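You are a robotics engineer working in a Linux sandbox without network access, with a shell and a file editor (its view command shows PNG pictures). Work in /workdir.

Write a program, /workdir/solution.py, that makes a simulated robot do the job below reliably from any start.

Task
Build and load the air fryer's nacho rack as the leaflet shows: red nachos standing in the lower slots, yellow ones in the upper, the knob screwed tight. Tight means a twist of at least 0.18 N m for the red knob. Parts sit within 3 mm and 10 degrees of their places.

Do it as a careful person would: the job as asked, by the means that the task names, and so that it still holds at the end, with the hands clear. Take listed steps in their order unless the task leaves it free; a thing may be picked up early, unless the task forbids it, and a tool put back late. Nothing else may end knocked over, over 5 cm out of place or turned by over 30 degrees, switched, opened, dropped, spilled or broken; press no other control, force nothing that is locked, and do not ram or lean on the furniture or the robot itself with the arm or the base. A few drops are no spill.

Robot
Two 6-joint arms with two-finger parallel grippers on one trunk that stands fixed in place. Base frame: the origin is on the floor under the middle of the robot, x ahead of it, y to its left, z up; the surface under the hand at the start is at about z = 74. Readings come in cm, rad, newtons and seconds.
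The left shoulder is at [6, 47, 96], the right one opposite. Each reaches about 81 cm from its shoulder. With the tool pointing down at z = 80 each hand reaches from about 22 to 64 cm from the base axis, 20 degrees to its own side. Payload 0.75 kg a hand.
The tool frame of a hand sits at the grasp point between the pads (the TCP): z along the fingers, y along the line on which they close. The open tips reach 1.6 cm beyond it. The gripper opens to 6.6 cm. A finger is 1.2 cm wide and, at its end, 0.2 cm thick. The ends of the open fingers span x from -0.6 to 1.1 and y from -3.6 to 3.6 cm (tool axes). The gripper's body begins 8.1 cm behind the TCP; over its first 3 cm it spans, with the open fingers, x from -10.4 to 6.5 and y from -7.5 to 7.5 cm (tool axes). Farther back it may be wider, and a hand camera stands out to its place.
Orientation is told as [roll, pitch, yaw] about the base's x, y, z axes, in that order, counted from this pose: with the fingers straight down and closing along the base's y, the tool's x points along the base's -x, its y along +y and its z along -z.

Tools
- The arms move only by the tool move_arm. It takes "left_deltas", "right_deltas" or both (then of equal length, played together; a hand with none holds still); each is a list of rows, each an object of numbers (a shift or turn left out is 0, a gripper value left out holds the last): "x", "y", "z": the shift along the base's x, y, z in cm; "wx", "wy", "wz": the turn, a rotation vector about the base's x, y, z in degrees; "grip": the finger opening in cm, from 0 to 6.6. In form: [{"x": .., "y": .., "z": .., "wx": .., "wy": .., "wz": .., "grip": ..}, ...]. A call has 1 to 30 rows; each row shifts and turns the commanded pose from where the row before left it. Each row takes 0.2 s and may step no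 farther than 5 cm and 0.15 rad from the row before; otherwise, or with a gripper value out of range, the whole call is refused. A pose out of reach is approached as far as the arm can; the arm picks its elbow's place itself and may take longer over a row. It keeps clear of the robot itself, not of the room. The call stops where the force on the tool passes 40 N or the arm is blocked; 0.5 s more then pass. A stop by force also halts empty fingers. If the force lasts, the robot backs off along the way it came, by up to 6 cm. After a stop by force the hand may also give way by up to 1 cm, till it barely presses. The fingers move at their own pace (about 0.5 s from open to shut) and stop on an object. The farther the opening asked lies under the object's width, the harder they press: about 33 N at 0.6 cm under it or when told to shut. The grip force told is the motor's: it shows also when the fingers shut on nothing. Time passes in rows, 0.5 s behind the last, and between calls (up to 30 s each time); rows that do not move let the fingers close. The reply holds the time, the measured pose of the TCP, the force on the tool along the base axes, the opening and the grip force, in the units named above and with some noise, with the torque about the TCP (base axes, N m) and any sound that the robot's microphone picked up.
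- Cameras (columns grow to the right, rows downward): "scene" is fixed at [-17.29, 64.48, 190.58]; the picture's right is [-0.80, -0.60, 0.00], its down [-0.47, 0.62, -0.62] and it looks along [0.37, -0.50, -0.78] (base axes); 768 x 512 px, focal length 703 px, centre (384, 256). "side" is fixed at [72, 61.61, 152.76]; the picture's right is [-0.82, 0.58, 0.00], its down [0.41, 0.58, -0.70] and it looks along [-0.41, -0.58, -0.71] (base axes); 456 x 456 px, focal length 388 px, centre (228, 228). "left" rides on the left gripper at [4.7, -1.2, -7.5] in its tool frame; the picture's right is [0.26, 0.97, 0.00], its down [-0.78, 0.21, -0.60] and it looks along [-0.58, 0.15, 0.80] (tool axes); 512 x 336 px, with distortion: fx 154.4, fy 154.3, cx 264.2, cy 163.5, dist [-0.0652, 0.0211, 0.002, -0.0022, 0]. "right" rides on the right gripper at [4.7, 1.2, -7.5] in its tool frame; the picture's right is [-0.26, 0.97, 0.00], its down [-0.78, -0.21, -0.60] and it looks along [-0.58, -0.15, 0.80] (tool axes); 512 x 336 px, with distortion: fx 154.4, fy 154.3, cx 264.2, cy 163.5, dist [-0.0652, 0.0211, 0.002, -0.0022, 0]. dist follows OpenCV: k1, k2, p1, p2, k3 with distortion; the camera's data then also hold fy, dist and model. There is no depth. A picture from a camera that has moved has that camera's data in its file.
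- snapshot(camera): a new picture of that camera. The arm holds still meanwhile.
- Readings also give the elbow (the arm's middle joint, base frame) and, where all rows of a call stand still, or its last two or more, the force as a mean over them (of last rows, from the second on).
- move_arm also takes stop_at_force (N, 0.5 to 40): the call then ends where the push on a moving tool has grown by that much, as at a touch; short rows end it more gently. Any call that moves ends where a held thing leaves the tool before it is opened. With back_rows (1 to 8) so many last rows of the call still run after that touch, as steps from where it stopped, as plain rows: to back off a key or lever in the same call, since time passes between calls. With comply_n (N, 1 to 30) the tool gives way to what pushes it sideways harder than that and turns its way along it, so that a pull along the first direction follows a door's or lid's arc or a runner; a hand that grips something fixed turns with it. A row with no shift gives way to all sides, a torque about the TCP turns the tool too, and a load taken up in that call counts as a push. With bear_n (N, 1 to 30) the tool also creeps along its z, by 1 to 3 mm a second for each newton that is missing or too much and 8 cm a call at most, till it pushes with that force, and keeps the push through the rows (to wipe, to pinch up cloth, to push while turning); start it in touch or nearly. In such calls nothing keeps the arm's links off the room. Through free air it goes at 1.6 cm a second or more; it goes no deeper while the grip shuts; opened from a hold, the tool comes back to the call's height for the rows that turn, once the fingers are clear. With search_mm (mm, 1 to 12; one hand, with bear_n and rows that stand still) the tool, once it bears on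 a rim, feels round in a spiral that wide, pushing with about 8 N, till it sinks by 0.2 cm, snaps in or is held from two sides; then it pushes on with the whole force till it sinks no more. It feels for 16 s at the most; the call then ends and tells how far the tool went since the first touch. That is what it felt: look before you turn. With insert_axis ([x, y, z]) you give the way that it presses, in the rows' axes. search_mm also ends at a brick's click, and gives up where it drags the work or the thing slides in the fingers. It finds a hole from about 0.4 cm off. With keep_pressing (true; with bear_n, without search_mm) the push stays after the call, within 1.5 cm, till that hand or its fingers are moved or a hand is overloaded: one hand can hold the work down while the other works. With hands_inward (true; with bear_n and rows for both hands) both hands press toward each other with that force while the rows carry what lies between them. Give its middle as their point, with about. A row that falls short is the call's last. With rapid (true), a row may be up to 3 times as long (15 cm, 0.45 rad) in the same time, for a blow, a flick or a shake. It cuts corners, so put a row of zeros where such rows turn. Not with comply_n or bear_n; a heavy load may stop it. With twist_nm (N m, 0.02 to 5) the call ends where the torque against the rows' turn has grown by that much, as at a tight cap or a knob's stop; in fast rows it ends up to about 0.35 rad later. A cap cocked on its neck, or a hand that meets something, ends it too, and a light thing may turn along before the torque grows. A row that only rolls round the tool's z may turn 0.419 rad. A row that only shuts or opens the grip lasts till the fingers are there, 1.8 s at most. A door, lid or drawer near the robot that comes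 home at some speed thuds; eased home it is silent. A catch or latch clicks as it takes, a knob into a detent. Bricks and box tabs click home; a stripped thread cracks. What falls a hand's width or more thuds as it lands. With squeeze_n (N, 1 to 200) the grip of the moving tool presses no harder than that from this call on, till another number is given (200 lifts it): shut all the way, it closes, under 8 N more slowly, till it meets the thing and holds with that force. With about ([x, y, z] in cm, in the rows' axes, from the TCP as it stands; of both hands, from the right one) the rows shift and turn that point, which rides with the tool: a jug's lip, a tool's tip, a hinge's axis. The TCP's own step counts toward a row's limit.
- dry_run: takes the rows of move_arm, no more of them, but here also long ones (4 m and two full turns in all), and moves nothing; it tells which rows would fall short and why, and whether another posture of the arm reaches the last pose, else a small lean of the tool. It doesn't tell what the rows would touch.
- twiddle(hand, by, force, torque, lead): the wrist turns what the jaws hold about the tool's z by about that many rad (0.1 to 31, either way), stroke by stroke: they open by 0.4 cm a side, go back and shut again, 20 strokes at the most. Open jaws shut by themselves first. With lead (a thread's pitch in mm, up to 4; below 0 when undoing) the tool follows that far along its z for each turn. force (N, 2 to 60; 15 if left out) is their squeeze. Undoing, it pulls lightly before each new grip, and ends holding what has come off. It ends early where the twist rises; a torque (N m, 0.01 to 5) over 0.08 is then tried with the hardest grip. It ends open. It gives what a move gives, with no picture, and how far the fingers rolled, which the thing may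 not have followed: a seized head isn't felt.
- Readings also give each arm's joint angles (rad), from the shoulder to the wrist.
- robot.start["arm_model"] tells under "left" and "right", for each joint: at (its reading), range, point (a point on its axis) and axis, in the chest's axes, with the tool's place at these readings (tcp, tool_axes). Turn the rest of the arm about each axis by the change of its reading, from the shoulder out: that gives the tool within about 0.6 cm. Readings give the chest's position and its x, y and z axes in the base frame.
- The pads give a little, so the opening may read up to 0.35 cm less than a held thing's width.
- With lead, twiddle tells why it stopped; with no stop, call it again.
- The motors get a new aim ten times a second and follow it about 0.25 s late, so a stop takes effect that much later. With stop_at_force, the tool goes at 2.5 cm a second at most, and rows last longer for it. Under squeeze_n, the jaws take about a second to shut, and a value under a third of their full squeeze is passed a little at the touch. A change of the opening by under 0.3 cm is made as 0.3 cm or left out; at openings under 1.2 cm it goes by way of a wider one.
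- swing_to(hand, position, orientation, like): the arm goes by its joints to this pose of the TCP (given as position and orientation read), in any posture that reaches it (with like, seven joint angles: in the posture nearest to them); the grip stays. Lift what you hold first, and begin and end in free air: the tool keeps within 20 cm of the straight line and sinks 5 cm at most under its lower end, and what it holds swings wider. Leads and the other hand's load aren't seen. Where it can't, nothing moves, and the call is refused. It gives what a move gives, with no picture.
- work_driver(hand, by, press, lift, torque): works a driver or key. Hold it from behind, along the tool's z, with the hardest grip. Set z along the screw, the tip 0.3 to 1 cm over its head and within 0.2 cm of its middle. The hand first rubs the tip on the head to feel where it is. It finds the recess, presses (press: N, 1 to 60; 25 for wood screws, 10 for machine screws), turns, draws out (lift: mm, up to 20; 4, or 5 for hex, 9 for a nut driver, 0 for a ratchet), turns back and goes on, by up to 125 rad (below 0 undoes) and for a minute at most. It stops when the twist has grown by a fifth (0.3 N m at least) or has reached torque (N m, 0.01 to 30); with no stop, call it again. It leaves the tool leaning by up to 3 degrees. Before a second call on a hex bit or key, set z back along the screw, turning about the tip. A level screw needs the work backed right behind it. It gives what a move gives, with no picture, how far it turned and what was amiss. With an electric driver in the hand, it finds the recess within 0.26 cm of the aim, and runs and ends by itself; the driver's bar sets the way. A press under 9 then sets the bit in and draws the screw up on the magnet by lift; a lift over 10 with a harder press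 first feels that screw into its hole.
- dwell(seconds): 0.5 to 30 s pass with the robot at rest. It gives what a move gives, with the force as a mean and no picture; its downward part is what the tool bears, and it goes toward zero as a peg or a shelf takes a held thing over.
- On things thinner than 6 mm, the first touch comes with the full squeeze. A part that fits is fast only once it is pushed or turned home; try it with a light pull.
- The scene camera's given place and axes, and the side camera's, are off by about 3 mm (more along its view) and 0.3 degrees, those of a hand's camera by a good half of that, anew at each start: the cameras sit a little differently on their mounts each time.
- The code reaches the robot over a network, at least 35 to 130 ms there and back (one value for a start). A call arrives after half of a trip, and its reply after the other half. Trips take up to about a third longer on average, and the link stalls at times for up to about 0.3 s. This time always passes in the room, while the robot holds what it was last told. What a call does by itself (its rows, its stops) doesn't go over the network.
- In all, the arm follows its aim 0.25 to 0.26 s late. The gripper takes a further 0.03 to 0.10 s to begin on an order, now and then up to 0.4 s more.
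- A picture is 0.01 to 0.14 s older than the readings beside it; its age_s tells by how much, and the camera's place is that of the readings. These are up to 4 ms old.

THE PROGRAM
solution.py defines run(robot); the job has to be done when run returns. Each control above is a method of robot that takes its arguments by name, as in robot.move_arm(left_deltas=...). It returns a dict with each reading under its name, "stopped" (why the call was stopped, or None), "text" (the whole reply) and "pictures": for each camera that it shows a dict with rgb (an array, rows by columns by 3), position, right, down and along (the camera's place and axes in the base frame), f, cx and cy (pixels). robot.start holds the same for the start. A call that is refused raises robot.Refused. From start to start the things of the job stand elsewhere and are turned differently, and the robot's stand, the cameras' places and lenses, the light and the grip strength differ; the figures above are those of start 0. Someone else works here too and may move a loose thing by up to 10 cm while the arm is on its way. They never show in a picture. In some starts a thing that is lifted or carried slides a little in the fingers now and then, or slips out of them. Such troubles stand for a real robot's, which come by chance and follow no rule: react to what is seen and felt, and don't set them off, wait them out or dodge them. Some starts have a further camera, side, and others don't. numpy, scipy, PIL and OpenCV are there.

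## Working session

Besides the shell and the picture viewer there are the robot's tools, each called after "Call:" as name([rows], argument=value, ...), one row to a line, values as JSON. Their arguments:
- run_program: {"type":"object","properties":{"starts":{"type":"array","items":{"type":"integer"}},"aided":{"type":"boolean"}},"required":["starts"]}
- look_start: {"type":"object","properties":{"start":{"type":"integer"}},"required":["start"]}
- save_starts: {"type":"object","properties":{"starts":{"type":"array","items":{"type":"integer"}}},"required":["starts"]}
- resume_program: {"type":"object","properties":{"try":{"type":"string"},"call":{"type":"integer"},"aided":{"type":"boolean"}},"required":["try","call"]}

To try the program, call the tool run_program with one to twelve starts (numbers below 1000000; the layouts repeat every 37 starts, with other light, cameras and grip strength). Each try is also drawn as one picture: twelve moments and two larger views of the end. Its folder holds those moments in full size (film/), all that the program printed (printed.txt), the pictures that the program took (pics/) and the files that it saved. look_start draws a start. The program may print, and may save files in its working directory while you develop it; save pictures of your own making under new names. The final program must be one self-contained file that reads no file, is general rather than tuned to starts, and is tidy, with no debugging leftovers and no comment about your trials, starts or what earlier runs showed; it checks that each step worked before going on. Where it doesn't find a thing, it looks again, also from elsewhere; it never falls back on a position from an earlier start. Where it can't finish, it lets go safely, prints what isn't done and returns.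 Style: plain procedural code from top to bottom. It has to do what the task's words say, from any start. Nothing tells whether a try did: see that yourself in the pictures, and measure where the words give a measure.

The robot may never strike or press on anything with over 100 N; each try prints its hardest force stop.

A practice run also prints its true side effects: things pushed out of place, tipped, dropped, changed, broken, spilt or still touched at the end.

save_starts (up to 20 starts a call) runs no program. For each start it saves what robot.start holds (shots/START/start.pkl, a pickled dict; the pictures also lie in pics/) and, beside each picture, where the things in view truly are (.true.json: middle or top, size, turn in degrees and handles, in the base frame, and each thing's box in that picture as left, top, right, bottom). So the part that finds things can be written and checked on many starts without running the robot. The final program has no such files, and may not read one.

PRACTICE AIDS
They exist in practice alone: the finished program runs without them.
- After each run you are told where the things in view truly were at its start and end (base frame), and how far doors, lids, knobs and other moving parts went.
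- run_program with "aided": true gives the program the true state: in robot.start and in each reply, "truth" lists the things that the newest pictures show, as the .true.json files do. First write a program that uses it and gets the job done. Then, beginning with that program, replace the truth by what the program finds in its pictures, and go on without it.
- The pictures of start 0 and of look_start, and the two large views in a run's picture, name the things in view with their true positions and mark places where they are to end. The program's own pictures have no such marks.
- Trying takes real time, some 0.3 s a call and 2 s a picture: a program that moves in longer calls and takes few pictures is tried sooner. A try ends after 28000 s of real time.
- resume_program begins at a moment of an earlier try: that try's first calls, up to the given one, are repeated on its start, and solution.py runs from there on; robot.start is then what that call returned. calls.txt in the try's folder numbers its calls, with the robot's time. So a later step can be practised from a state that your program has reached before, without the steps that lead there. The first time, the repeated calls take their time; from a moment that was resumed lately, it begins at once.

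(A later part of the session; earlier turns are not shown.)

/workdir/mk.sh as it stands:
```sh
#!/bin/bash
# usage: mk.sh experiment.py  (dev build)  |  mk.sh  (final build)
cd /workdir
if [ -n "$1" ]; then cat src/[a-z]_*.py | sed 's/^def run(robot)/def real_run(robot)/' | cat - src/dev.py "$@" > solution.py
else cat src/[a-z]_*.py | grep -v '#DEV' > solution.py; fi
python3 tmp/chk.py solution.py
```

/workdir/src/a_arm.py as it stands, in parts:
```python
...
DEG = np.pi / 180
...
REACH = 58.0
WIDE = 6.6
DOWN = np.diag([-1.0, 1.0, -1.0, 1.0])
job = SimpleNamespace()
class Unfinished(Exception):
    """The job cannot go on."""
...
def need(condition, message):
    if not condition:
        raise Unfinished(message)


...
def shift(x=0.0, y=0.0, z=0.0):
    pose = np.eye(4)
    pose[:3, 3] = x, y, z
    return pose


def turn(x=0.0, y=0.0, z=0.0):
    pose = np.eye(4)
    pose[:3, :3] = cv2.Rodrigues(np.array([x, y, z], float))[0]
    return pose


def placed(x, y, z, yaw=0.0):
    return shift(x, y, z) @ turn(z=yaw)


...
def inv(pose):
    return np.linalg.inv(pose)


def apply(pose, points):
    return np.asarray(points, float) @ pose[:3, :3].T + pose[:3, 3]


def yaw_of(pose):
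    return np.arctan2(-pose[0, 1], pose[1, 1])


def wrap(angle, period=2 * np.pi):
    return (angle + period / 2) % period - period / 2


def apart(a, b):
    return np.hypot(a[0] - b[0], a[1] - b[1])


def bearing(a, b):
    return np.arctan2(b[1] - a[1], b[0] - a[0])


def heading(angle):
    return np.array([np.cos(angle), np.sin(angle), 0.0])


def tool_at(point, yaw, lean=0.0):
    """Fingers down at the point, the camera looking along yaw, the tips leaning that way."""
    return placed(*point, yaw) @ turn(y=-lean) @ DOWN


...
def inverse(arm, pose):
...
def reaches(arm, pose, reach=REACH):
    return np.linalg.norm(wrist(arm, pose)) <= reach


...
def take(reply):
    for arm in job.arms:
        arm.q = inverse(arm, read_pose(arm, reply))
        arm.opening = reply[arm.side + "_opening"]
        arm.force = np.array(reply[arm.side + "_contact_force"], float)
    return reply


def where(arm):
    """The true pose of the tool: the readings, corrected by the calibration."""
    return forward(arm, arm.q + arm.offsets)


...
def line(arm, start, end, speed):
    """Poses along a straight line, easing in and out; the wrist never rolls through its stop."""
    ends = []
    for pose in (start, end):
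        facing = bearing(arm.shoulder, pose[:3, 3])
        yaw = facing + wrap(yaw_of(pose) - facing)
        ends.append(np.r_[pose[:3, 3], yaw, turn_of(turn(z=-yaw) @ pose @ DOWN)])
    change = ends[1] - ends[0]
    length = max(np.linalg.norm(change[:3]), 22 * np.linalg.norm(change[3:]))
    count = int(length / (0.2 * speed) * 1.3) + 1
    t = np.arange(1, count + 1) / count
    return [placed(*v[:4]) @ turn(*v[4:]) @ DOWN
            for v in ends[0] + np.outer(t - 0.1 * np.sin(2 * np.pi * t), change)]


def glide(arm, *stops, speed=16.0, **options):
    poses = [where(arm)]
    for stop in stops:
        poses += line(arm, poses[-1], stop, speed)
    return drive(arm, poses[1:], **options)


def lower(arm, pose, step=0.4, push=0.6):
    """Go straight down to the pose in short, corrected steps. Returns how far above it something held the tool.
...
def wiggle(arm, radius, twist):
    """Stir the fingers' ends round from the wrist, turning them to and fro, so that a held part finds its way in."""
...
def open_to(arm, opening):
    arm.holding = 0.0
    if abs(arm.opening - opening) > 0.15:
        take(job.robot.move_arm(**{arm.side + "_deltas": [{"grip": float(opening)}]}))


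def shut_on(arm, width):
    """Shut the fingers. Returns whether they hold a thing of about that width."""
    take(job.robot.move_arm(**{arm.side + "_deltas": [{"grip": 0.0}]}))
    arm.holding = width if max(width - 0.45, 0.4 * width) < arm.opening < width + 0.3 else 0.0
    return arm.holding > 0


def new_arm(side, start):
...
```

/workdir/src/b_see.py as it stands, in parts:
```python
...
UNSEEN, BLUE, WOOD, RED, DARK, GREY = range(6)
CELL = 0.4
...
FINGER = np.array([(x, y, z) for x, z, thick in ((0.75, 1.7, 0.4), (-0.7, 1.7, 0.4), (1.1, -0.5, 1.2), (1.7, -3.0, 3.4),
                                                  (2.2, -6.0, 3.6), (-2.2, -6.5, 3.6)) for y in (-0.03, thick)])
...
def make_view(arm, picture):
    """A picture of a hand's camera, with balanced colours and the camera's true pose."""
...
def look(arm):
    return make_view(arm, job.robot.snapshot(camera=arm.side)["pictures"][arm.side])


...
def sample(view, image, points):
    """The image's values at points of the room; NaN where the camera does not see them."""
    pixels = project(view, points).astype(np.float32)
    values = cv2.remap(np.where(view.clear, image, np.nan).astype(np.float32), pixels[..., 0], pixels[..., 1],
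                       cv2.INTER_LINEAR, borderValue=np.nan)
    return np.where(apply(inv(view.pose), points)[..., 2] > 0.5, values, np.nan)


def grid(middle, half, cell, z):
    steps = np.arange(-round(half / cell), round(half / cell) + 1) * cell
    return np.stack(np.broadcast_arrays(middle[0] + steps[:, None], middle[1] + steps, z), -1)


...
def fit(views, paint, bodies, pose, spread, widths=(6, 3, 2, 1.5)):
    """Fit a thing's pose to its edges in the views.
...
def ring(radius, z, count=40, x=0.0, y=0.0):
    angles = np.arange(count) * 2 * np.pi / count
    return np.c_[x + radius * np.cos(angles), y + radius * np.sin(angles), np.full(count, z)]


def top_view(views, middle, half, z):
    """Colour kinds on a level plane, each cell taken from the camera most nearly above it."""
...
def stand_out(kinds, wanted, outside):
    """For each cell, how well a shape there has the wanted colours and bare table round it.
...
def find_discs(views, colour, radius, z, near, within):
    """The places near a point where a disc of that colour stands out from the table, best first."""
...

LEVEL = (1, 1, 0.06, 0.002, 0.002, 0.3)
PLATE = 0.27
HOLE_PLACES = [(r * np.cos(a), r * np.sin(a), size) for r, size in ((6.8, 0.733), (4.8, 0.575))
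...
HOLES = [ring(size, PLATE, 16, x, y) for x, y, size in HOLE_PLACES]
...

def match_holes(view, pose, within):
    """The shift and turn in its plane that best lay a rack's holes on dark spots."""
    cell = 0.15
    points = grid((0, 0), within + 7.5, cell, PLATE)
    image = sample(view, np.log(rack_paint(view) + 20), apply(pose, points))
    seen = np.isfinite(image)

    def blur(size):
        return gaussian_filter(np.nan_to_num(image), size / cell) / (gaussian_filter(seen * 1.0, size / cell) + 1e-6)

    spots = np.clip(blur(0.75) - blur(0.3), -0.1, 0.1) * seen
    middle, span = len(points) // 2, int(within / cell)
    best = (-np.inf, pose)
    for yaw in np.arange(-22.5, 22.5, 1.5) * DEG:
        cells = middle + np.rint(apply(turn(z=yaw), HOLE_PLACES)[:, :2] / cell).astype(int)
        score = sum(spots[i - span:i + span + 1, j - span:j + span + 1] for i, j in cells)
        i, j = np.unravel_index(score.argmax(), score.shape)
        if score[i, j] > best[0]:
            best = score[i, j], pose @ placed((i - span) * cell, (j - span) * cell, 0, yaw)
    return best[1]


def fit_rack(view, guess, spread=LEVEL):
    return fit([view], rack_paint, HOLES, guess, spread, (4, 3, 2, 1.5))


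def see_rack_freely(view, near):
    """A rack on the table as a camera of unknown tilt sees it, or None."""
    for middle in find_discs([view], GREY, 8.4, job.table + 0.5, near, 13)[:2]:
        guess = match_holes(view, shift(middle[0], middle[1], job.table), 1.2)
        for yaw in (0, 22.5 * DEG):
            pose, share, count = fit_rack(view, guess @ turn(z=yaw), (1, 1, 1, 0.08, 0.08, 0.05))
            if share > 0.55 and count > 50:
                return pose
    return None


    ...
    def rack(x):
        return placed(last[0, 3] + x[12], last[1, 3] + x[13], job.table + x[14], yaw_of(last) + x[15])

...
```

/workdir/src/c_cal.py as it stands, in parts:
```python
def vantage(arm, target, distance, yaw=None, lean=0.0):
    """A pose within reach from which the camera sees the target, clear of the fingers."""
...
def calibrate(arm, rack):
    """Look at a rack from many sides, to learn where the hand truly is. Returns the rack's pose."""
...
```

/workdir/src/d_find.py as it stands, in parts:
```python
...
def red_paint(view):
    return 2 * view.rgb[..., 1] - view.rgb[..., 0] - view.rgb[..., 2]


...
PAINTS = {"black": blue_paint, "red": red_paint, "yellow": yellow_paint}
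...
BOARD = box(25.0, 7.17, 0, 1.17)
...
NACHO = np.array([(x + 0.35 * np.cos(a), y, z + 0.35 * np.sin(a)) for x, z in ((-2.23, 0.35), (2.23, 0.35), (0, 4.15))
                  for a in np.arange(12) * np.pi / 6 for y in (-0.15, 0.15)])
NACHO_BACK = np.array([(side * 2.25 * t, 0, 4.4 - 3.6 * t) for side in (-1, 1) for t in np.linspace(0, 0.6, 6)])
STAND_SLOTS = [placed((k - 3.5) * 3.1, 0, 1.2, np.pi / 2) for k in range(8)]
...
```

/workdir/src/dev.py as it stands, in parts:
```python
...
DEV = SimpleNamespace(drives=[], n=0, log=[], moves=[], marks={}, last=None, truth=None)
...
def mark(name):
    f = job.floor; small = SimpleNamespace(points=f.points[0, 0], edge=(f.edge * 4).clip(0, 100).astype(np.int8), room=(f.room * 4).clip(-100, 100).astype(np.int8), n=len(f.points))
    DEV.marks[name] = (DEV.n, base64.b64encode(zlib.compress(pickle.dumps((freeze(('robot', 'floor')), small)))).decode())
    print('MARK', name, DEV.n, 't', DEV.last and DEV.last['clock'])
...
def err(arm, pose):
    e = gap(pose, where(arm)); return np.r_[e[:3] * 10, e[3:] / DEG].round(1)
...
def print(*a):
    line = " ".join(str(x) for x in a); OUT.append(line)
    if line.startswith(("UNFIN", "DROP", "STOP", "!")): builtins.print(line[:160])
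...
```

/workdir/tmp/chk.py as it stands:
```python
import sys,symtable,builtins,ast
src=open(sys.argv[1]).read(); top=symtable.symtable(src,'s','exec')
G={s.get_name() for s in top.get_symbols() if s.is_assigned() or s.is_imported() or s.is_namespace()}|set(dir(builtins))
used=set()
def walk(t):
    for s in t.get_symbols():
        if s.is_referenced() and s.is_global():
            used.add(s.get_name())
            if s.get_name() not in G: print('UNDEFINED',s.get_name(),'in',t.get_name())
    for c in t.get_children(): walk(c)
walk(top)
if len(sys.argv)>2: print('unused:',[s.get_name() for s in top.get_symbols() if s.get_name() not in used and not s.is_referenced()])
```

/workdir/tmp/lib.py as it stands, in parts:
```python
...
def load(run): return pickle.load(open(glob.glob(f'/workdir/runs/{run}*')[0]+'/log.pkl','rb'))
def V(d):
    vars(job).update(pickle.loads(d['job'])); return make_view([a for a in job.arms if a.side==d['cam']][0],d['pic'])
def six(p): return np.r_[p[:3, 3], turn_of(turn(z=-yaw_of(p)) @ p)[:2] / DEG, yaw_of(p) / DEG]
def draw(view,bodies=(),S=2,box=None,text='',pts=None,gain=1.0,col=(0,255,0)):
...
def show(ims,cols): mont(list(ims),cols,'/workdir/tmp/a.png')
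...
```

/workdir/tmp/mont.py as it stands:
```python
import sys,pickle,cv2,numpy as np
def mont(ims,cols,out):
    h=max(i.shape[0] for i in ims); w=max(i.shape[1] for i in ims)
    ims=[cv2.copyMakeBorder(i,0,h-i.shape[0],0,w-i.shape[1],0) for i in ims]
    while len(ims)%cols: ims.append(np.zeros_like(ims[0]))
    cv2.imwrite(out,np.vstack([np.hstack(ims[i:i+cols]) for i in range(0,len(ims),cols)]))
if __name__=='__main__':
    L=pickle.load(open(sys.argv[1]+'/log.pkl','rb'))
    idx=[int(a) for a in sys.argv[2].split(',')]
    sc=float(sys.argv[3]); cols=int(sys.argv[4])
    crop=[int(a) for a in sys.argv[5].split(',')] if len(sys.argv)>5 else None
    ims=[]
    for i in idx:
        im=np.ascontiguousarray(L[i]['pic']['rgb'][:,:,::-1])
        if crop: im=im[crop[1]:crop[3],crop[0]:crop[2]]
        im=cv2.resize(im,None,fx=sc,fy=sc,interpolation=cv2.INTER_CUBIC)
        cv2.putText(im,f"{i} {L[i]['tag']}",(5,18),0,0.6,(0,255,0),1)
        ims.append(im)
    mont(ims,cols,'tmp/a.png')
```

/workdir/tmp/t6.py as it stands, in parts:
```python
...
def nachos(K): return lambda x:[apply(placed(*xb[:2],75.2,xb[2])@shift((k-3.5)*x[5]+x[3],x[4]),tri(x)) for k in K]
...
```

View /workdir/tmp/a.png

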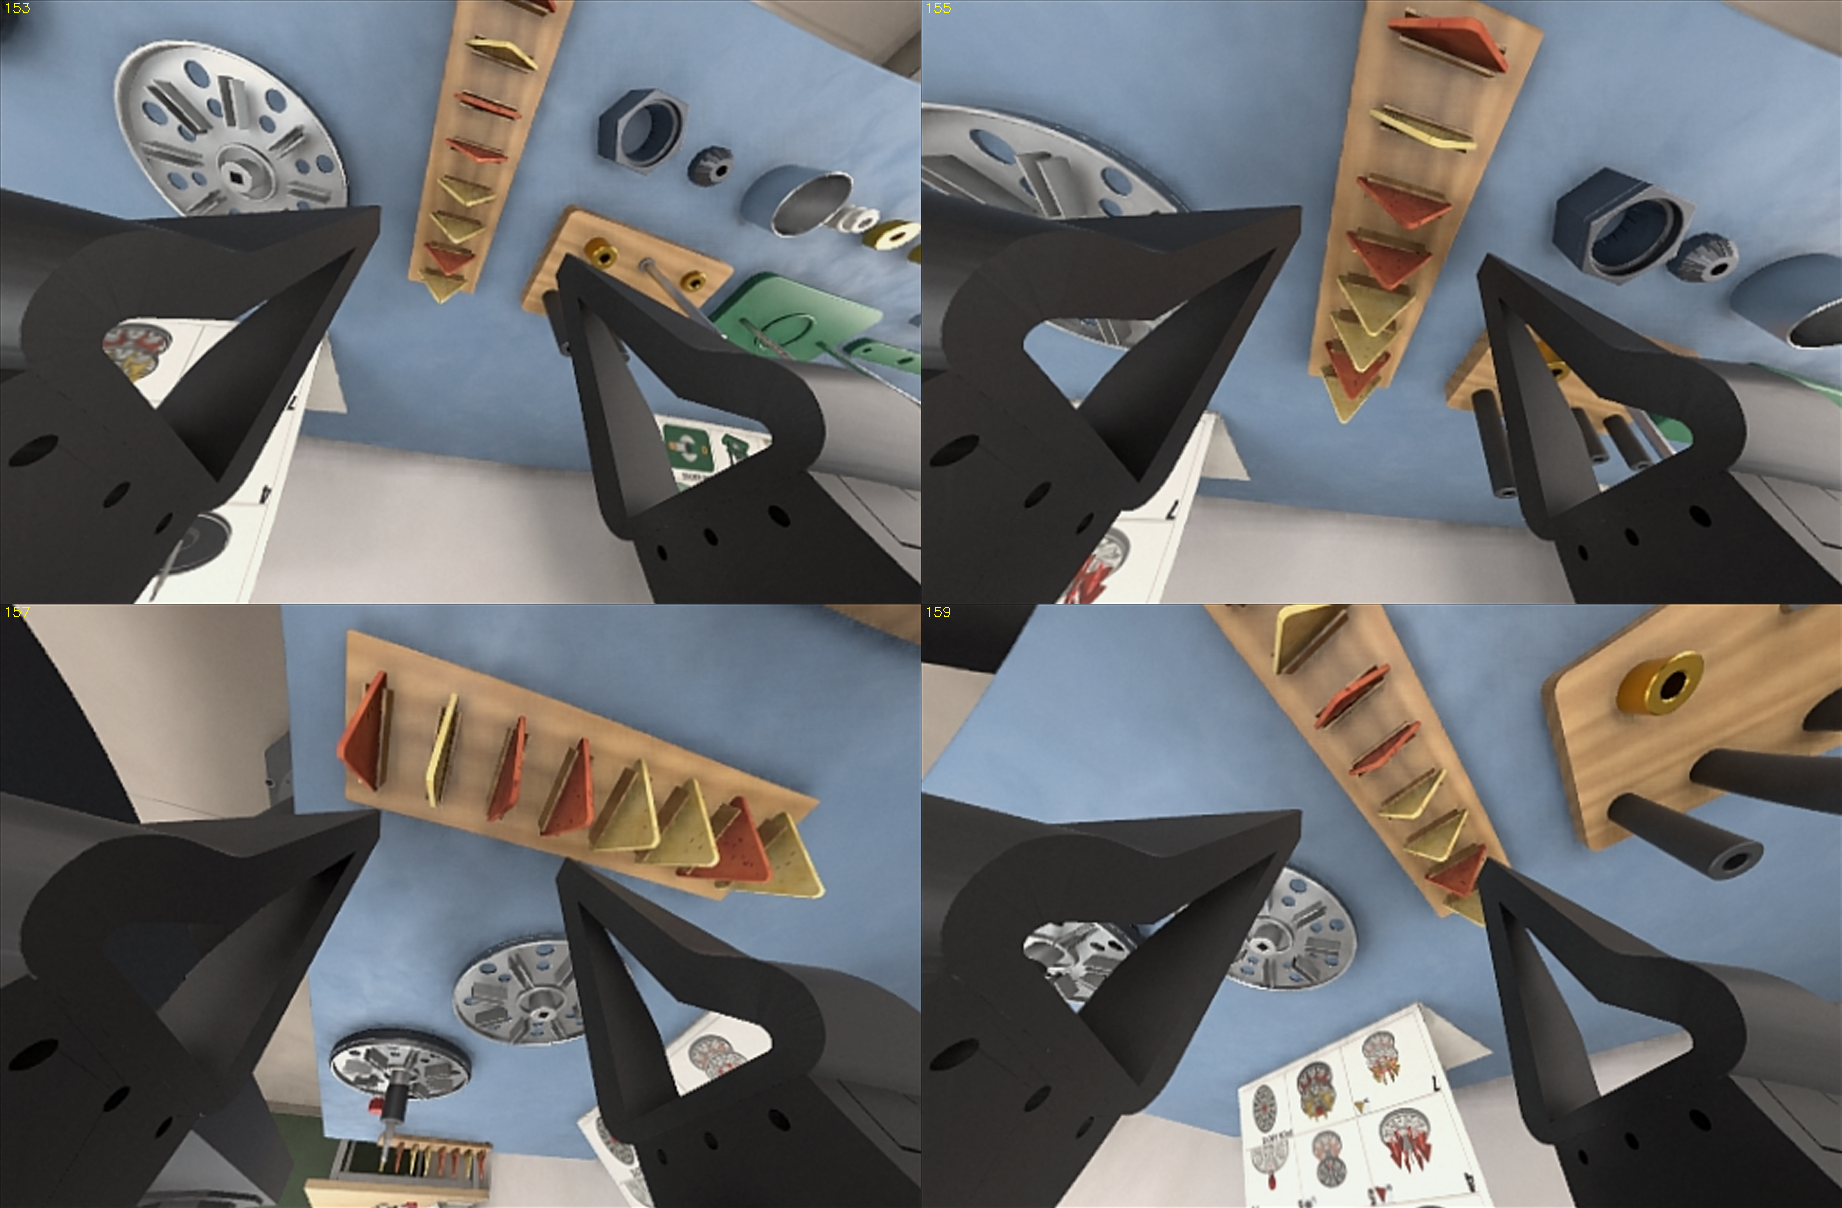

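```bash
cd /workdir && cat > tmp/q1.py <<'E'
exec(open('/workdir/tmp/lib.py').read())
L=load('024')
ims=[]
for d in L[-8:]:
    v=V(d); arm=[a for a in job.arms if a.side==d['cam']][0]
    pose,share,count=fit([v],wood_paint,[BOARD],arm.stand,(1,1,0.05,0.002,0.002,0.1),(10,6,3,2,1.5))
    print(d['n'],six(arm.stand),six(pose),round(share,2),count)
    out=[];bodies=[apply(pose,BOARD)]
    for k,slot in enumerate(STAND_SLOTS):
        p=pose@slot
        vals=sample(v,red_paint(v),apply(p,NACHO_BACK)[None]); val=np.nanmedian(vals) if np.isfinite(vals).any() else 0
        c='red' if val<0 else 'yellow'
        q,sh,ct=fit([v],PAINTS[c],[NACHO],p,(0.3,0.1,0.02,0.04,0.01,0.02),(4,3,2,1.5))
        g=six(inv(p)@q)
        print('   ',k,round(val),g,round(sh,2),ct)
        bodies.append(apply(q,NACHO))
    ims.append(draw(v,bodies,S=3,box=(120,0,440,200),text=str(d['n'])))
show(ims[1:7],2)
E
python3 tmp/q1.py
```

```text
153 [38.58 36.47 74.    0.    0.    4.  ] [38.24 36.77 73.94 -0.01  0.    2.84] 0.92 144
    0 0 [-0.  0.  0. -0. -0. -0.] 0.0 0
    1 20 [ 0.02 -0.13 -0.    1.23  0.01  0.05] 0.59 22
    2 -32 [-0.01 -0.13 -0.    1.58 -0.01  0.14] 0.94 31
    3 -48 [ 0.02 -0.16  0.    0.17  0.03  0.17] 0.9 28
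    4 28 [-0.01 -0.17  0.   -0.08  0.   -0.14] 0.83 25
    5 29 [ 0.   -0.09  0.    0.68  0.    0.17] 0.53 16
    6 -45 [-0.01 -0.06  0.    0.4  -0.02 -0.05] 0.59 17
    7 28 [-0.   -0.09  0.    0.41 -0.02  0.02] 0.71 20
155 [38.58 36.47 74.    0.    0.    4.  ] [38.36 36.7  73.86 -0.02  0.01  2.75] 0.9 189
    0 -60 [-0.    0.03 -0.    0.44 -0.05  0.44] 0.81 52
    1 52 [-0.01  0.04 -0.    0.   -0.01 -0.06] 0.62 33
    2 -53 [ 0.03 -0.03 -0.   -0.86 -0.04 -0.21] 0.56 28
    3 -47 [ 0.02  0.02 -0.    0.09  0.04  0.1 ] 0.59 29
    4 29 [ 0.02 -0.04  0.   -0.09 -0.03 -0.16] 0.57 27
    5 31 [ 0.02 -0.04  0.    0.14 -0.    0.08] 0.67 30
    6 -43 [ 0.01 -0.   -0.   -0.17 -0.07 -0.15] 0.74 32
    7 26 [ 0.01 -0.02  0.    0.22 -0.03  0.03] 0.59 24
157 [38.58 36.47 74.    0.    0.    4.  ] [38.36 36.72 73.89  0.02  0.01  2.76] 0.8 172
    0 -51 [ 0.    0.03 -0.    0.17  0.11 -0.56] 0.52 32
    1 47 [ 0.    0.04 -0.    0.28  0.04 -0.1 ] 0.59 32
    2 -58 [ 0.01  0.06 -0.    0.02  0.08 -0.12] 0.89 47
    3 -53 [ 0.01  0.05 -0.   -0.14  0.17  0.37] 0.5 28
    4 36 [-0.01  0.06 -0.    0.16  0.12  0.39] 0.61 36
    5 36 [-0.01  0.06 -0.    0.4   0.08  0.22] 0.61 38
    6 -52 [-0.01  0.04 -0.01 -0.01  0.2   0.53] 0.6 39
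    7 30 [-0.01  0.05 -0.    0.11  0.23  0.42] 0.54 37
159 [38.58 36.47 74.    0.    0.    4.  ] [38.3  36.71 73.89  0.02  0.    2.75] 0.98 144
    0 0 [-0.  0. -0. -0.  0.  0.] 0.0 0
    1 51 [ 0.03 -0.05 -0.    0.8   0.03  0.2 ] 0.38 14
    2 -60 [ 0.   -0.05 -0.    0.7   0.   -0.02] 0.74 34
    3 -54 [-0.02 -0.05  0.    0.3   0.   -0.47] 0.86 36
    4 33 [-0.   -0.07  0.   -0.11  0.02  0.08] 0.57 23
    5 34 [-0.01 -0.06  0.    0.26 -0.   -0.12] 0.57 23
    6 -48 [-0.04 -0.02  0.   -0.01 -0.01 -0.05] 0.44 12
    7 25 [-0.07 -0.    0.   -0.1   0.03  0.04] 0.55 6
162 [ 48.63 -39.41  74.     0.     0.    -0.  ] [ 48.62 -39.85  74.03  -0.     0.    -0.21] 0.9 116
    0 0 [-0.03  0.    0.    0.    0.    0.  ] 0.14 1
    1 -56 [ 0.01 -0.01 -0.    0.47  0.07 -0.16] 0.84 31
    2 39 [ 0.   -0.01  0.    1.22 -0.01 -0.02] 0.91 30
    3 39 [ 0.06 -0.08  0.   -0.13 -0.    0.3 ] 0.84 26
    4 -46 [-0.   -0.09  0.   -0.86 -0.01 -0.02] 0.73 22
    5 -40 [ 0.   -0.07  0.   -0.07  0.01 -0.11] 0.62 18
    6 26 [ 0.02 -0.11  0.    1.14 -0.01  0.02] 0.54 15
    7 -47 [-0.   -0.07  0.    0.41  0.02  0.08] 0.63 17
164 [ 48.63 -39.41  74.     0.     0.    -0.  ] [ 48.66 -39.84  73.99   0.    -0.01  -0.25] 0.87 119
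    0 40 [ 0.01 -0.   -0.   -0.51  0.15 -0.01] 0.5 31
    1 -62 [-0.03  0.07 -0.    0.09  0.08 -0.46] 0.62 32
    2 30 [-0.   -0.01 -0.   -0.66  0.06  0.7 ] 0.64 32
    3 28 [-0.01 -0.01  0.    0.57 -0.    0.02] 0.55 24
    4 -43 [ 0.01  0.01 -0.   -0.39  0.08  0.11] 0.58 26
    5 -41 [-0.02 -0.02  0.   -0.08  0.05  0.14] 0.61 27
    6 24 [ 0.02 -0.09  0.01  1.58 -0.07 -0.24] 0.48 20
    7 -48 [-0.01 -0.08  0.01  1.53  0.09 -0.  ] 0.65 26
166 [ 48.63 -39.41  74.     0.     0.    -0.  ] [ 48.66 -39.86  74.     0.01  -0.01  -0.2 ] 0.84 180
    0 34 [ 0.05  0.04  0.   -0.14 -0.01  0.24] 0.58 34
    1 -62 [ 0.01  0.07 -0.    0.32  0.02  0.06] 0.77 41
    2 45 [ 0.03 -0.01 -0.   -0.94 -0.08 -0.16] 0.7 37
    3 47 [ 0.04  0.02 -0.   -0.14 -0.13 -0.12] 0.54 30
    4 -60 [ 0.04  0.02 -0.    0.12  0.09 -0.31] 0.6 36
    5 -52 [ 0.06  0.   -0.    0.38 -0.04  0.03] 0.57 36
    6 39 [ 0.06 -0.05  0.    1.14  0.05  0.05] 0.63 42
    7 -55 [ 0.07 -0.08  0.    1.22  0.05 -0.05] 0.68 49
168 [ 48.63 -39.41  74.     0.     0.    -0.  ] [ 48.63 -39.87  74.01   0.    -0.01  -0.17] 1.0 140
    0 0 [ 0.06  0.02  0.   -0.08 -0.02  0.14] 0.25 1
    1 -58 [-0.11  0.11  0.    0.92  0.02 -0.29] 0.49 18
    2 43 [ 0.02  0.01 -0.    0.06  0.03 -0.01] 0.7 32
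    3 43 [ 0.02 -0.03 -0.   -0.37  0.03  0.15] 0.69 29
    4 -50 [ 0.03 -0.05  0.   -0.69 -0.01  0.02] 0.65 26
    5 -45 [ 0.04 -0.03  0.   -0.08 -0.03 -0.09] 0.47 16
    6 0 [ 0.01 -0.03  0.    0.19  0.01  0.14] 0.33 3
    7 0 [ 0.  0.  0. -0. -0. -0.] 0.0 0
```

View /workdir/tmp/a.png

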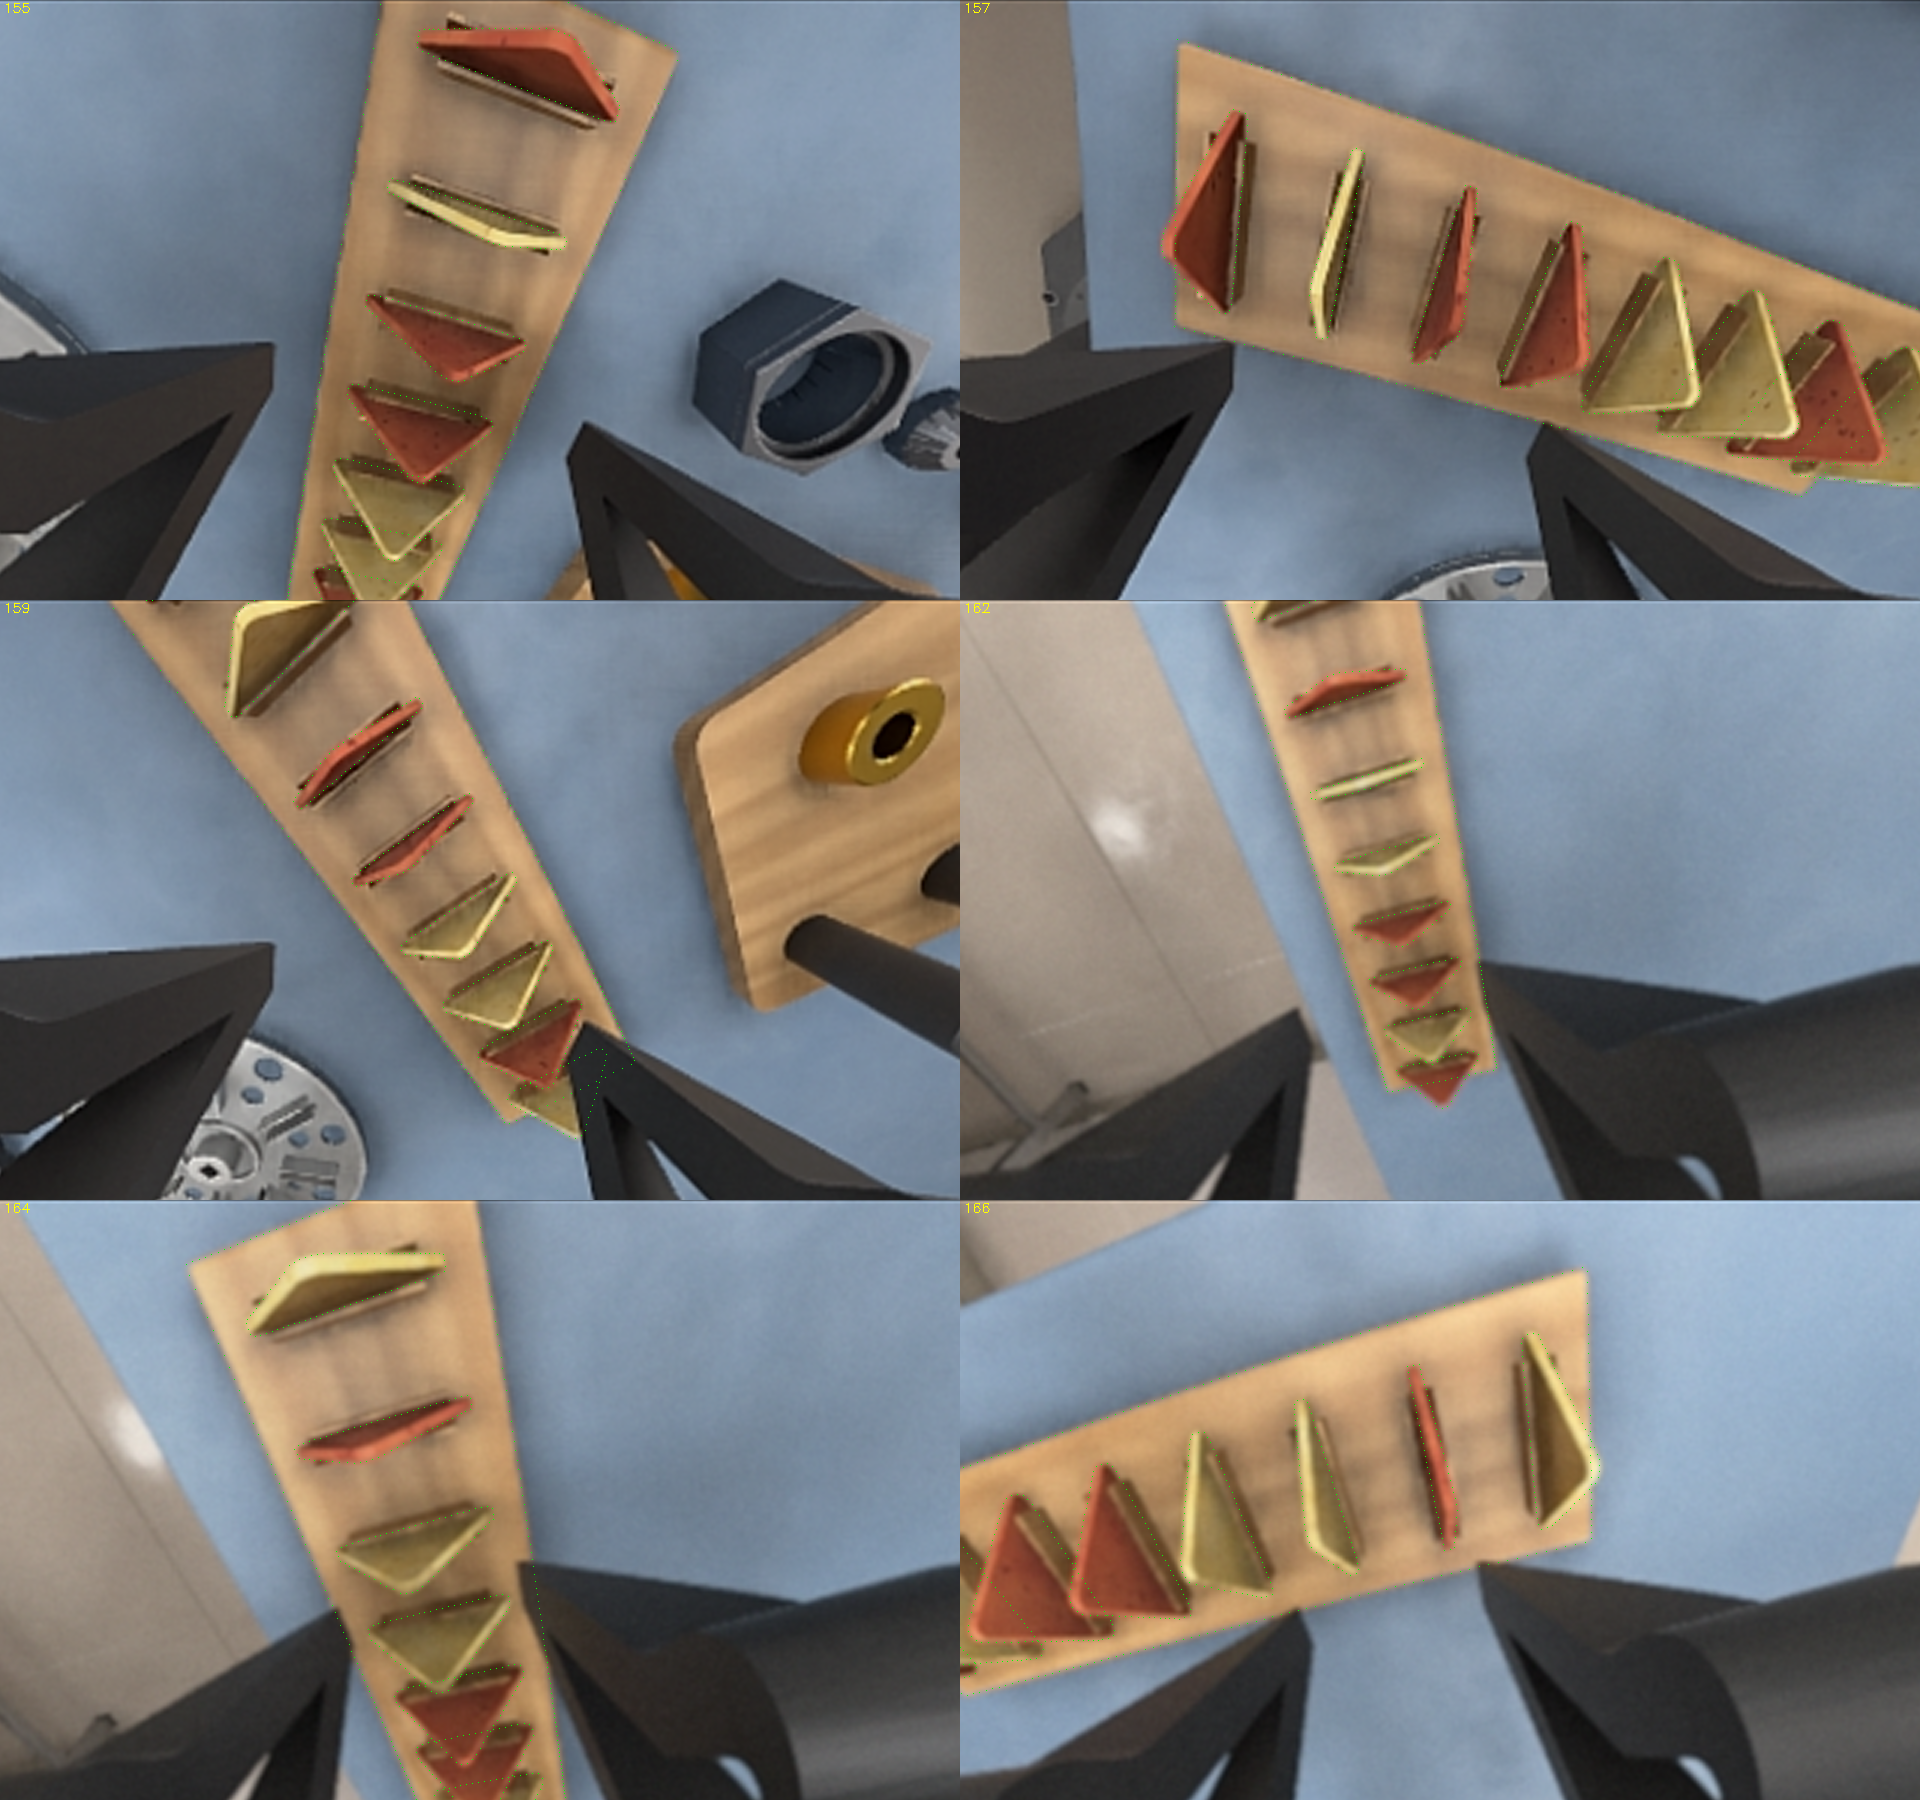

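```bash
cd /workdir && cp -r src tmp/src_ctx3 && python3 - <<'E'
p='src/a_arm.py'; s=open(p).read()
old=s[s.index("    return [placed(*v[:4]) @ turn(*v[4:]) @ DOWN"):s.index("def glide")]
new='''    poses = []
    for v in ends[0] + np.outer(t - 0.1 * np.sin(2 * np.pi * t), change):
        for share in np.linspace(1, 0, 21):
            pose = placed(*v[:4]) @ turn(*share * v[4:]) @ DOWN
            q = inverse(arm, pose)
            if q[4] > 0.28 and abs(q[3]) < 1.95:
                break
        poses.append(pose)
    return poses


'''
s=s.replace(old,new)
s=s.replace('"""Poses along a straight line, easing in and out; the wrist never rolls through its stop."""','"""Poses along a straight line, easing in and out; the wrist neither flips nor rolls through its stop."""')
open(p,'w').write(s)
E
cat > src/d_find.py <<'E'
# ---------------------------------------------------------------- the things of the job

def tube(radius, low, high, count=40):
    return np.r_[ring(radius, low, count), ring(radius, high, count)]


def box(length, width, low, high):
    return np.array([(a * length / 2, b * width / 2, z) for a in (-1, 1) for b in (-1, 1) for z in (low, high)])


def dark_paint(view):
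    return view.rgb[..., 2]


def steel_paint(view):
    return -view.rgb[..., 0]


def wood_paint(view):
    return view.rgb[..., 2] - view.rgb[..., 0]


def red_paint(view):
    return 2 * view.rgb[..., 1] - view.rgb[..., 0] - view.rgb[..., 2]


def yellow_paint(view):
    return -red_paint(view)


PAINTS = {"red": red_paint, "yellow": yellow_paint, "dark": dark_paint, "wood": wood_paint, "grey": rack_paint}
BOSS, SHOULDER, TIP = 1.1, 8.55, 10.1
POST_TIP = tube(0.3, SHOULDER, TIP, 16)
NACHO = np.array([(x + 0.35 * np.cos(a), y, z + 0.35 * np.sin(a)) for x, z in ((-2.23, 0.35), (2.23, 0.35), (0, 4.15))
                  for a in np.arange(12) * np.pi / 6 for y in (-0.15, 0.15)])
NACHO_BACK = np.array([(side * 2.0 * t, 0, 4.25 - 3.6 * t) for side in (-1, 1) for t in np.linspace(0, 0.6, 6)])

# Each thing's origin is under its middle. z: the height at which its colour is sought; pinch and width: where
# and how thick it is gripped; lean and reach: how far the tool may lean and the arm stretch with it.
THINGS = {
    "pan": dict(colour=DARK, radius=8.9, height=1.6, z=1.0, pinch=7.8, width=0.95, lean=56, reach=56.3, paint="dark",
                bodies=[np.r_[ring(8.76, 0, 60), ring(8.9, 1.53, 60)]], spin=1e-4),
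    "rack": dict(colour=GREY, radius=8.45, height=2.1, z=0.5, pinch=1.62, width=2.4, lean=34, reach=57.5, paint="grey",
                 bodies=HOLES, spin=0.3, slots=[turn(z=45 * k * DEG) @ shift(5.3, 0, PLATE) for k in range(8)]),
    "riser": dict(colour=DARK, radius=1.35, height=3.57, z=2.2, pinch=2.5, width=2.66, lean=50, reach=REACH,
                  paint="dark", bodies=[tube(1.33, 0, 3.57, 24)], spin=1e-4),
    "knob": dict(colour=RED, radius=1.35, height=3.06, z=2.5, pinch=2.2, width=2.65, lean=48, reach=REACH, paint="red",
                 bodies=[apply(turn(z=22.5 * DEG), tube(1.4, 1.75, 3.06, 8))], spin=0.3),
    "stand": dict(radius=8.0, z=1.2, paint="wood", bodies=[box(25.0, 7.17, 0, 1.17)], spin=0.1,
                  slots=[placed((k - 3.5) * 3.1, 0, 1.2, np.pi / 2) for k in range(8)]),
}


def new_thing(name):
    return SimpleNamespace(name=name, pose=None, foot=0.0, load=[None] * 8, **THINGS[name])


def refit(thing, view, pose, spread=None):
    """A thing's pose near the given one, and how well the picture bears it out, from 0 to 1."""
    if spread is None:
        spread = (1, 1, 0.15, 0.02, 0.02, thing.spin) if thing.foot else (1, 1, 0.05, 0.002, 0.002, thing.spin)
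    widths = {"rack": (4, 3, 2, 1.5), "stand": (10, 6, 3, 2, 1.5)}.get(thing.name, (6, 3, 2, 1.5))
    pose, share, count = fit([view], PAINTS[thing.paint], thing.bodies, pose, spread, widths)
    if VERBOSE: print('  refit', thing.name, six(pose), round(share, 2), count) #DEV
    return pose, share * min(1, count / (8 * thing.radius))


def guess_stand(views, near, within):
    """The rough pose of a nacho stand, its long axis pointing away from the robot, in a list."""
    points, kinds = top_view(views, near, within + 15, job.table + 1.5)
    reds = cv2.blur((kinds == RED).astype(np.float32), (25, 25)) > 0.004
    cells, best = grid((0, 0), 15, CELL, 0), (0.45, [])
    for yaw in np.arange(-88, 90, 4) * DEG:
        local = abs(apply(turn(z=-yaw), cells))
        score = stand_out(kinds, [WOOD, RED], np.maximum(local[..., 0] - 12.5, local[..., 1] - 3.7))
        score *= (apart(points.T, near).T <= within) * (0.7 + 0.3 * reds)
        if score.max() > best[0]:
            best = score.max(), [placed(*points[np.unravel_index(score.argmax(), score.shape)][:2], job.table, yaw)]
    return best[1]


def guesses(thing, view, near, within):
    """Rough poses that a thing may have, within some distance of a place."""
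    found, foot = [], job.table + thing.foot
    for middle in find_discs([view], thing.colour, thing.radius, foot + thing.z, near, within):
        if not between_stands(middle) or (thing.name == "riser" and apart(middle, job.pan.pose[:3, 3]) < 8):
            continue
        guess = shift(middle[0], middle[1], foot)
        if thing.name == "rack":
            guess = match_holes(view, guess, 1.2)
        if thing.name in ("rack", "knob"):
            found += [guess, guess @ turn(z=22.5 * DEG)]
        else:
            found += [shift(*k * heading(bearing(view.pose[:3, 3], middle))) @ guess for k in (0, -0.9, 0.9)]
    return found


def seek(thing, views, near, within):
    """The pose of a thing that stands within some distance of a place, or None."""
    best, rough = (0.55, None), guess_stand(views, near, within) if thing.name == "stand" else None
    for view in views:
        for guess in guesses(thing, view, near, within) if rough is None else rough:
            pose, merit = refit(thing, view, guess)
            merit -= 0.004 * apart(pose[:3, 3], view.pose[:3, 3])
            if merit > best[0]:
                best = merit, pose
    return best[1]


def note(thing, pose):
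    """Keep a thing's pose. A rack on the post keeps the order of its slots, and tells where the pan is."""
    if thing is job.pan:
        pose = placed(*pose[:2, 3], job.table, yaw_of(thing.pose))
    if thing is job.tier:
        pose = pose @ turn(z=45 * DEG * round((yaw_of(thing.pose) - yaw_of(pose)) / (45 * DEG)))
        note(job.pan, pose)
    thing.pose = pose


def see_again(thing, view):
    """Refine a thing's pose from a picture. Returns whether it is still about where it was."""
    pose, merit = refit(thing, view, thing.pose)
    if merit < 0.45 and thing.name == "rack":
        pose, merit = refit(thing, view, match_holes(view, thing.pose, 0.9, 9))
    if merit >= 0.45:
        note(thing, pose)
    return merit >= 0.45


def see_post(view):
    """Refine the pan's place from the bright tip of its post."""
    pose, share, count = fit([view], steel_paint, [POST_TIP], job.pan.pose, (0.3, 0.3, 0.02, 1e-4, 1e-4, 1e-4),
                             (5, 3, 2, 1.5))
    if VERBOSE: print('  post', six(pose), share, count) #DEV
    if share > 0.45 and count > 8 and apart(pose[:3, 3], job.pan.pose[:3, 3]) < 0.3:
        note(job.pan, pose)


def square_up(view, rack):
    """Turn a rack's pose by an eighth if need be, so that its axes lie as the square hole in its hub."""
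    hole = box(0.95, 0.95, 2.09, 2.1)
    fits = [fit([view], rack_paint, [hole], rack.pose @ turn(z=yaw), (0.05, 0.05, 0.02, 1e-4, 1e-4, 1e-4), (2, 1.5))[1]
            for yaw in (0, 45 * DEG)]
    if VERBOSE: print('  square', fits) #DEV
    if fits[1] > fits[0]:
        rack.pose = rack.pose @ turn(z=45 * DEG)


def between_stands(point):
    return all(arm.stand.pose is None or side_of(arm) * apply(inv(arm.stand.pose), point)[1] < -3.5 for arm in job.arms)


def nacho_colour(views, pose):
    """'red' or 'yellow' for a nacho that stands at the pose, else None."""
    values = np.array([sample(view, red_paint(view), apply(pose, NACHO_BACK)[None]) for view in views])
    value = np.nanmedian(values) if np.isfinite(values).sum() > 3 else 0.0
    if VERBOSE: print('  chroma', round(value)) #DEV
    return "red" if value < -22 else "yellow" if value > 14 else None


def floor_plan(views, near):
    """For each cell of the table: how far it is from the table's edge, and from things that are no parts of the job."""
    points, kinds = top_view(views, near, 70, job.table)
    blue = cv2.morphologyEx((kinds == BLUE).astype(np.uint8), cv2.MORPH_OPEN, np.ones((3, 3)))
    _, parts, stats, _ = cv2.connectedComponentsWithStats(blue)
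    large = np.isin(parts, 1 + np.flatnonzero(stats[1:, cv2.CC_STAT_AREA] > 0.1 * stats[1:, cv2.CC_STAT_AREA].max()))
    table = np.zeros_like(blue)
    cv2.fillConvexPoly(table, cv2.convexHull(cv2.findNonZero(large.astype(np.uint8))), 1)
    taken = (table > 0) & (blue == 0)
    for x, y, radius, top in obstacles():
        taken &= apart(points.T, (x, y)).T > radius + 2.5
    taken = cv2.morphologyEx(taken.astype(np.uint8), cv2.MORPH_OPEN, np.ones((7, 7)))
    edge, room, depth = (CELL * cv2.distanceTransform(m, cv2.DIST_L2, cv2.DIST_MASK_PRECISE)
                         for m in (table, 1 - taken, taken))
    return SimpleNamespace(points=points, edge=edge, room=room - depth)


def obstacles(without=()):
    """The things of the job as upright cylinders: x, y, radius and the height of the top."""
    found = []
    for thing in job.loose + [arm.stand for arm in job.arms]:
        if any(thing is other for other in without):
            continue
        if thing.name == "stand":
            found += [(*(thing.pose @ slot)[:2, 3], 3.8, job.table + 5.7) for slot in thing.slots]
        else:
            found.append((*thing.pose[:2, 3], thing.radius, job.table + thing.height))
    return found


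# ---------------------------------------------------------------- looking round

def side_of(arm):
    return np.sign(arm.shoulder[1])


def park(arm):
    """Raise the hand and take it back to its own side."""
    home = tool_at(arm.shoulder + 30 * heading(-10 * DEG * side_of(arm)) + (0, 0, job.table + 24 - arm.shoulder[2]), 0)
    if apart(where(arm)[:3, 3], home[:3, 3]) > 3:
        travel(arm, home)


def travel(arm, pose, clear=None, **options):
    """Go up, across at a safe height over the table, and down to the pose. The other arm makes way first."""
    if job.busy is not arm:
        other, job.busy = job.busy, None
        if other is not None:
            park(other)
        job.busy = arm
    if clear is None:
        clear = job.top + (6.5 if arm.holding else 4.0)
    stops = []
    for end in (where(arm), pose):
        high = shift(z=max(job.table + clear - end[2, 3], 0)) @ end
        while not reaches(arm, high) and high[2, 3] > end[2, 3] + 0.1:
            high = shift(*-0.3 * heading(bearing(arm.shoulder, high[:3, 3]))) @ high
        stops.append(high)
    return glide(arm, *stops, pose, **options)


def look_over(arm, middle, aside=0.0):
    """Pictures from high up that together show the table round a point."""
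    views = []
    for ahead in (-15, 2, 19):
        travel(arm, vantage(arm, np.r_[middle[0] + ahead, middle[1] + aside, job.table], 36, 0.0))
        views.append(look(arm))
    return views


def locate(arm, thing):
    """Look for a thing where it was last seen, then farther round. Returns the pictures."""
    thing = job.tier if thing is job.pan and job.tier else thing
    last = thing.pose[:3, 3]
    for distance, within in ((22, 12), (32, 16), (None, 45)):
        if distance is None:
            views = look_over(arm, last, 8 * side_of(arm))
        else:
            travel(arm, vantage(arm, last + (0, 0, thing.z), distance), rest=1)
            views = [look(arm)]
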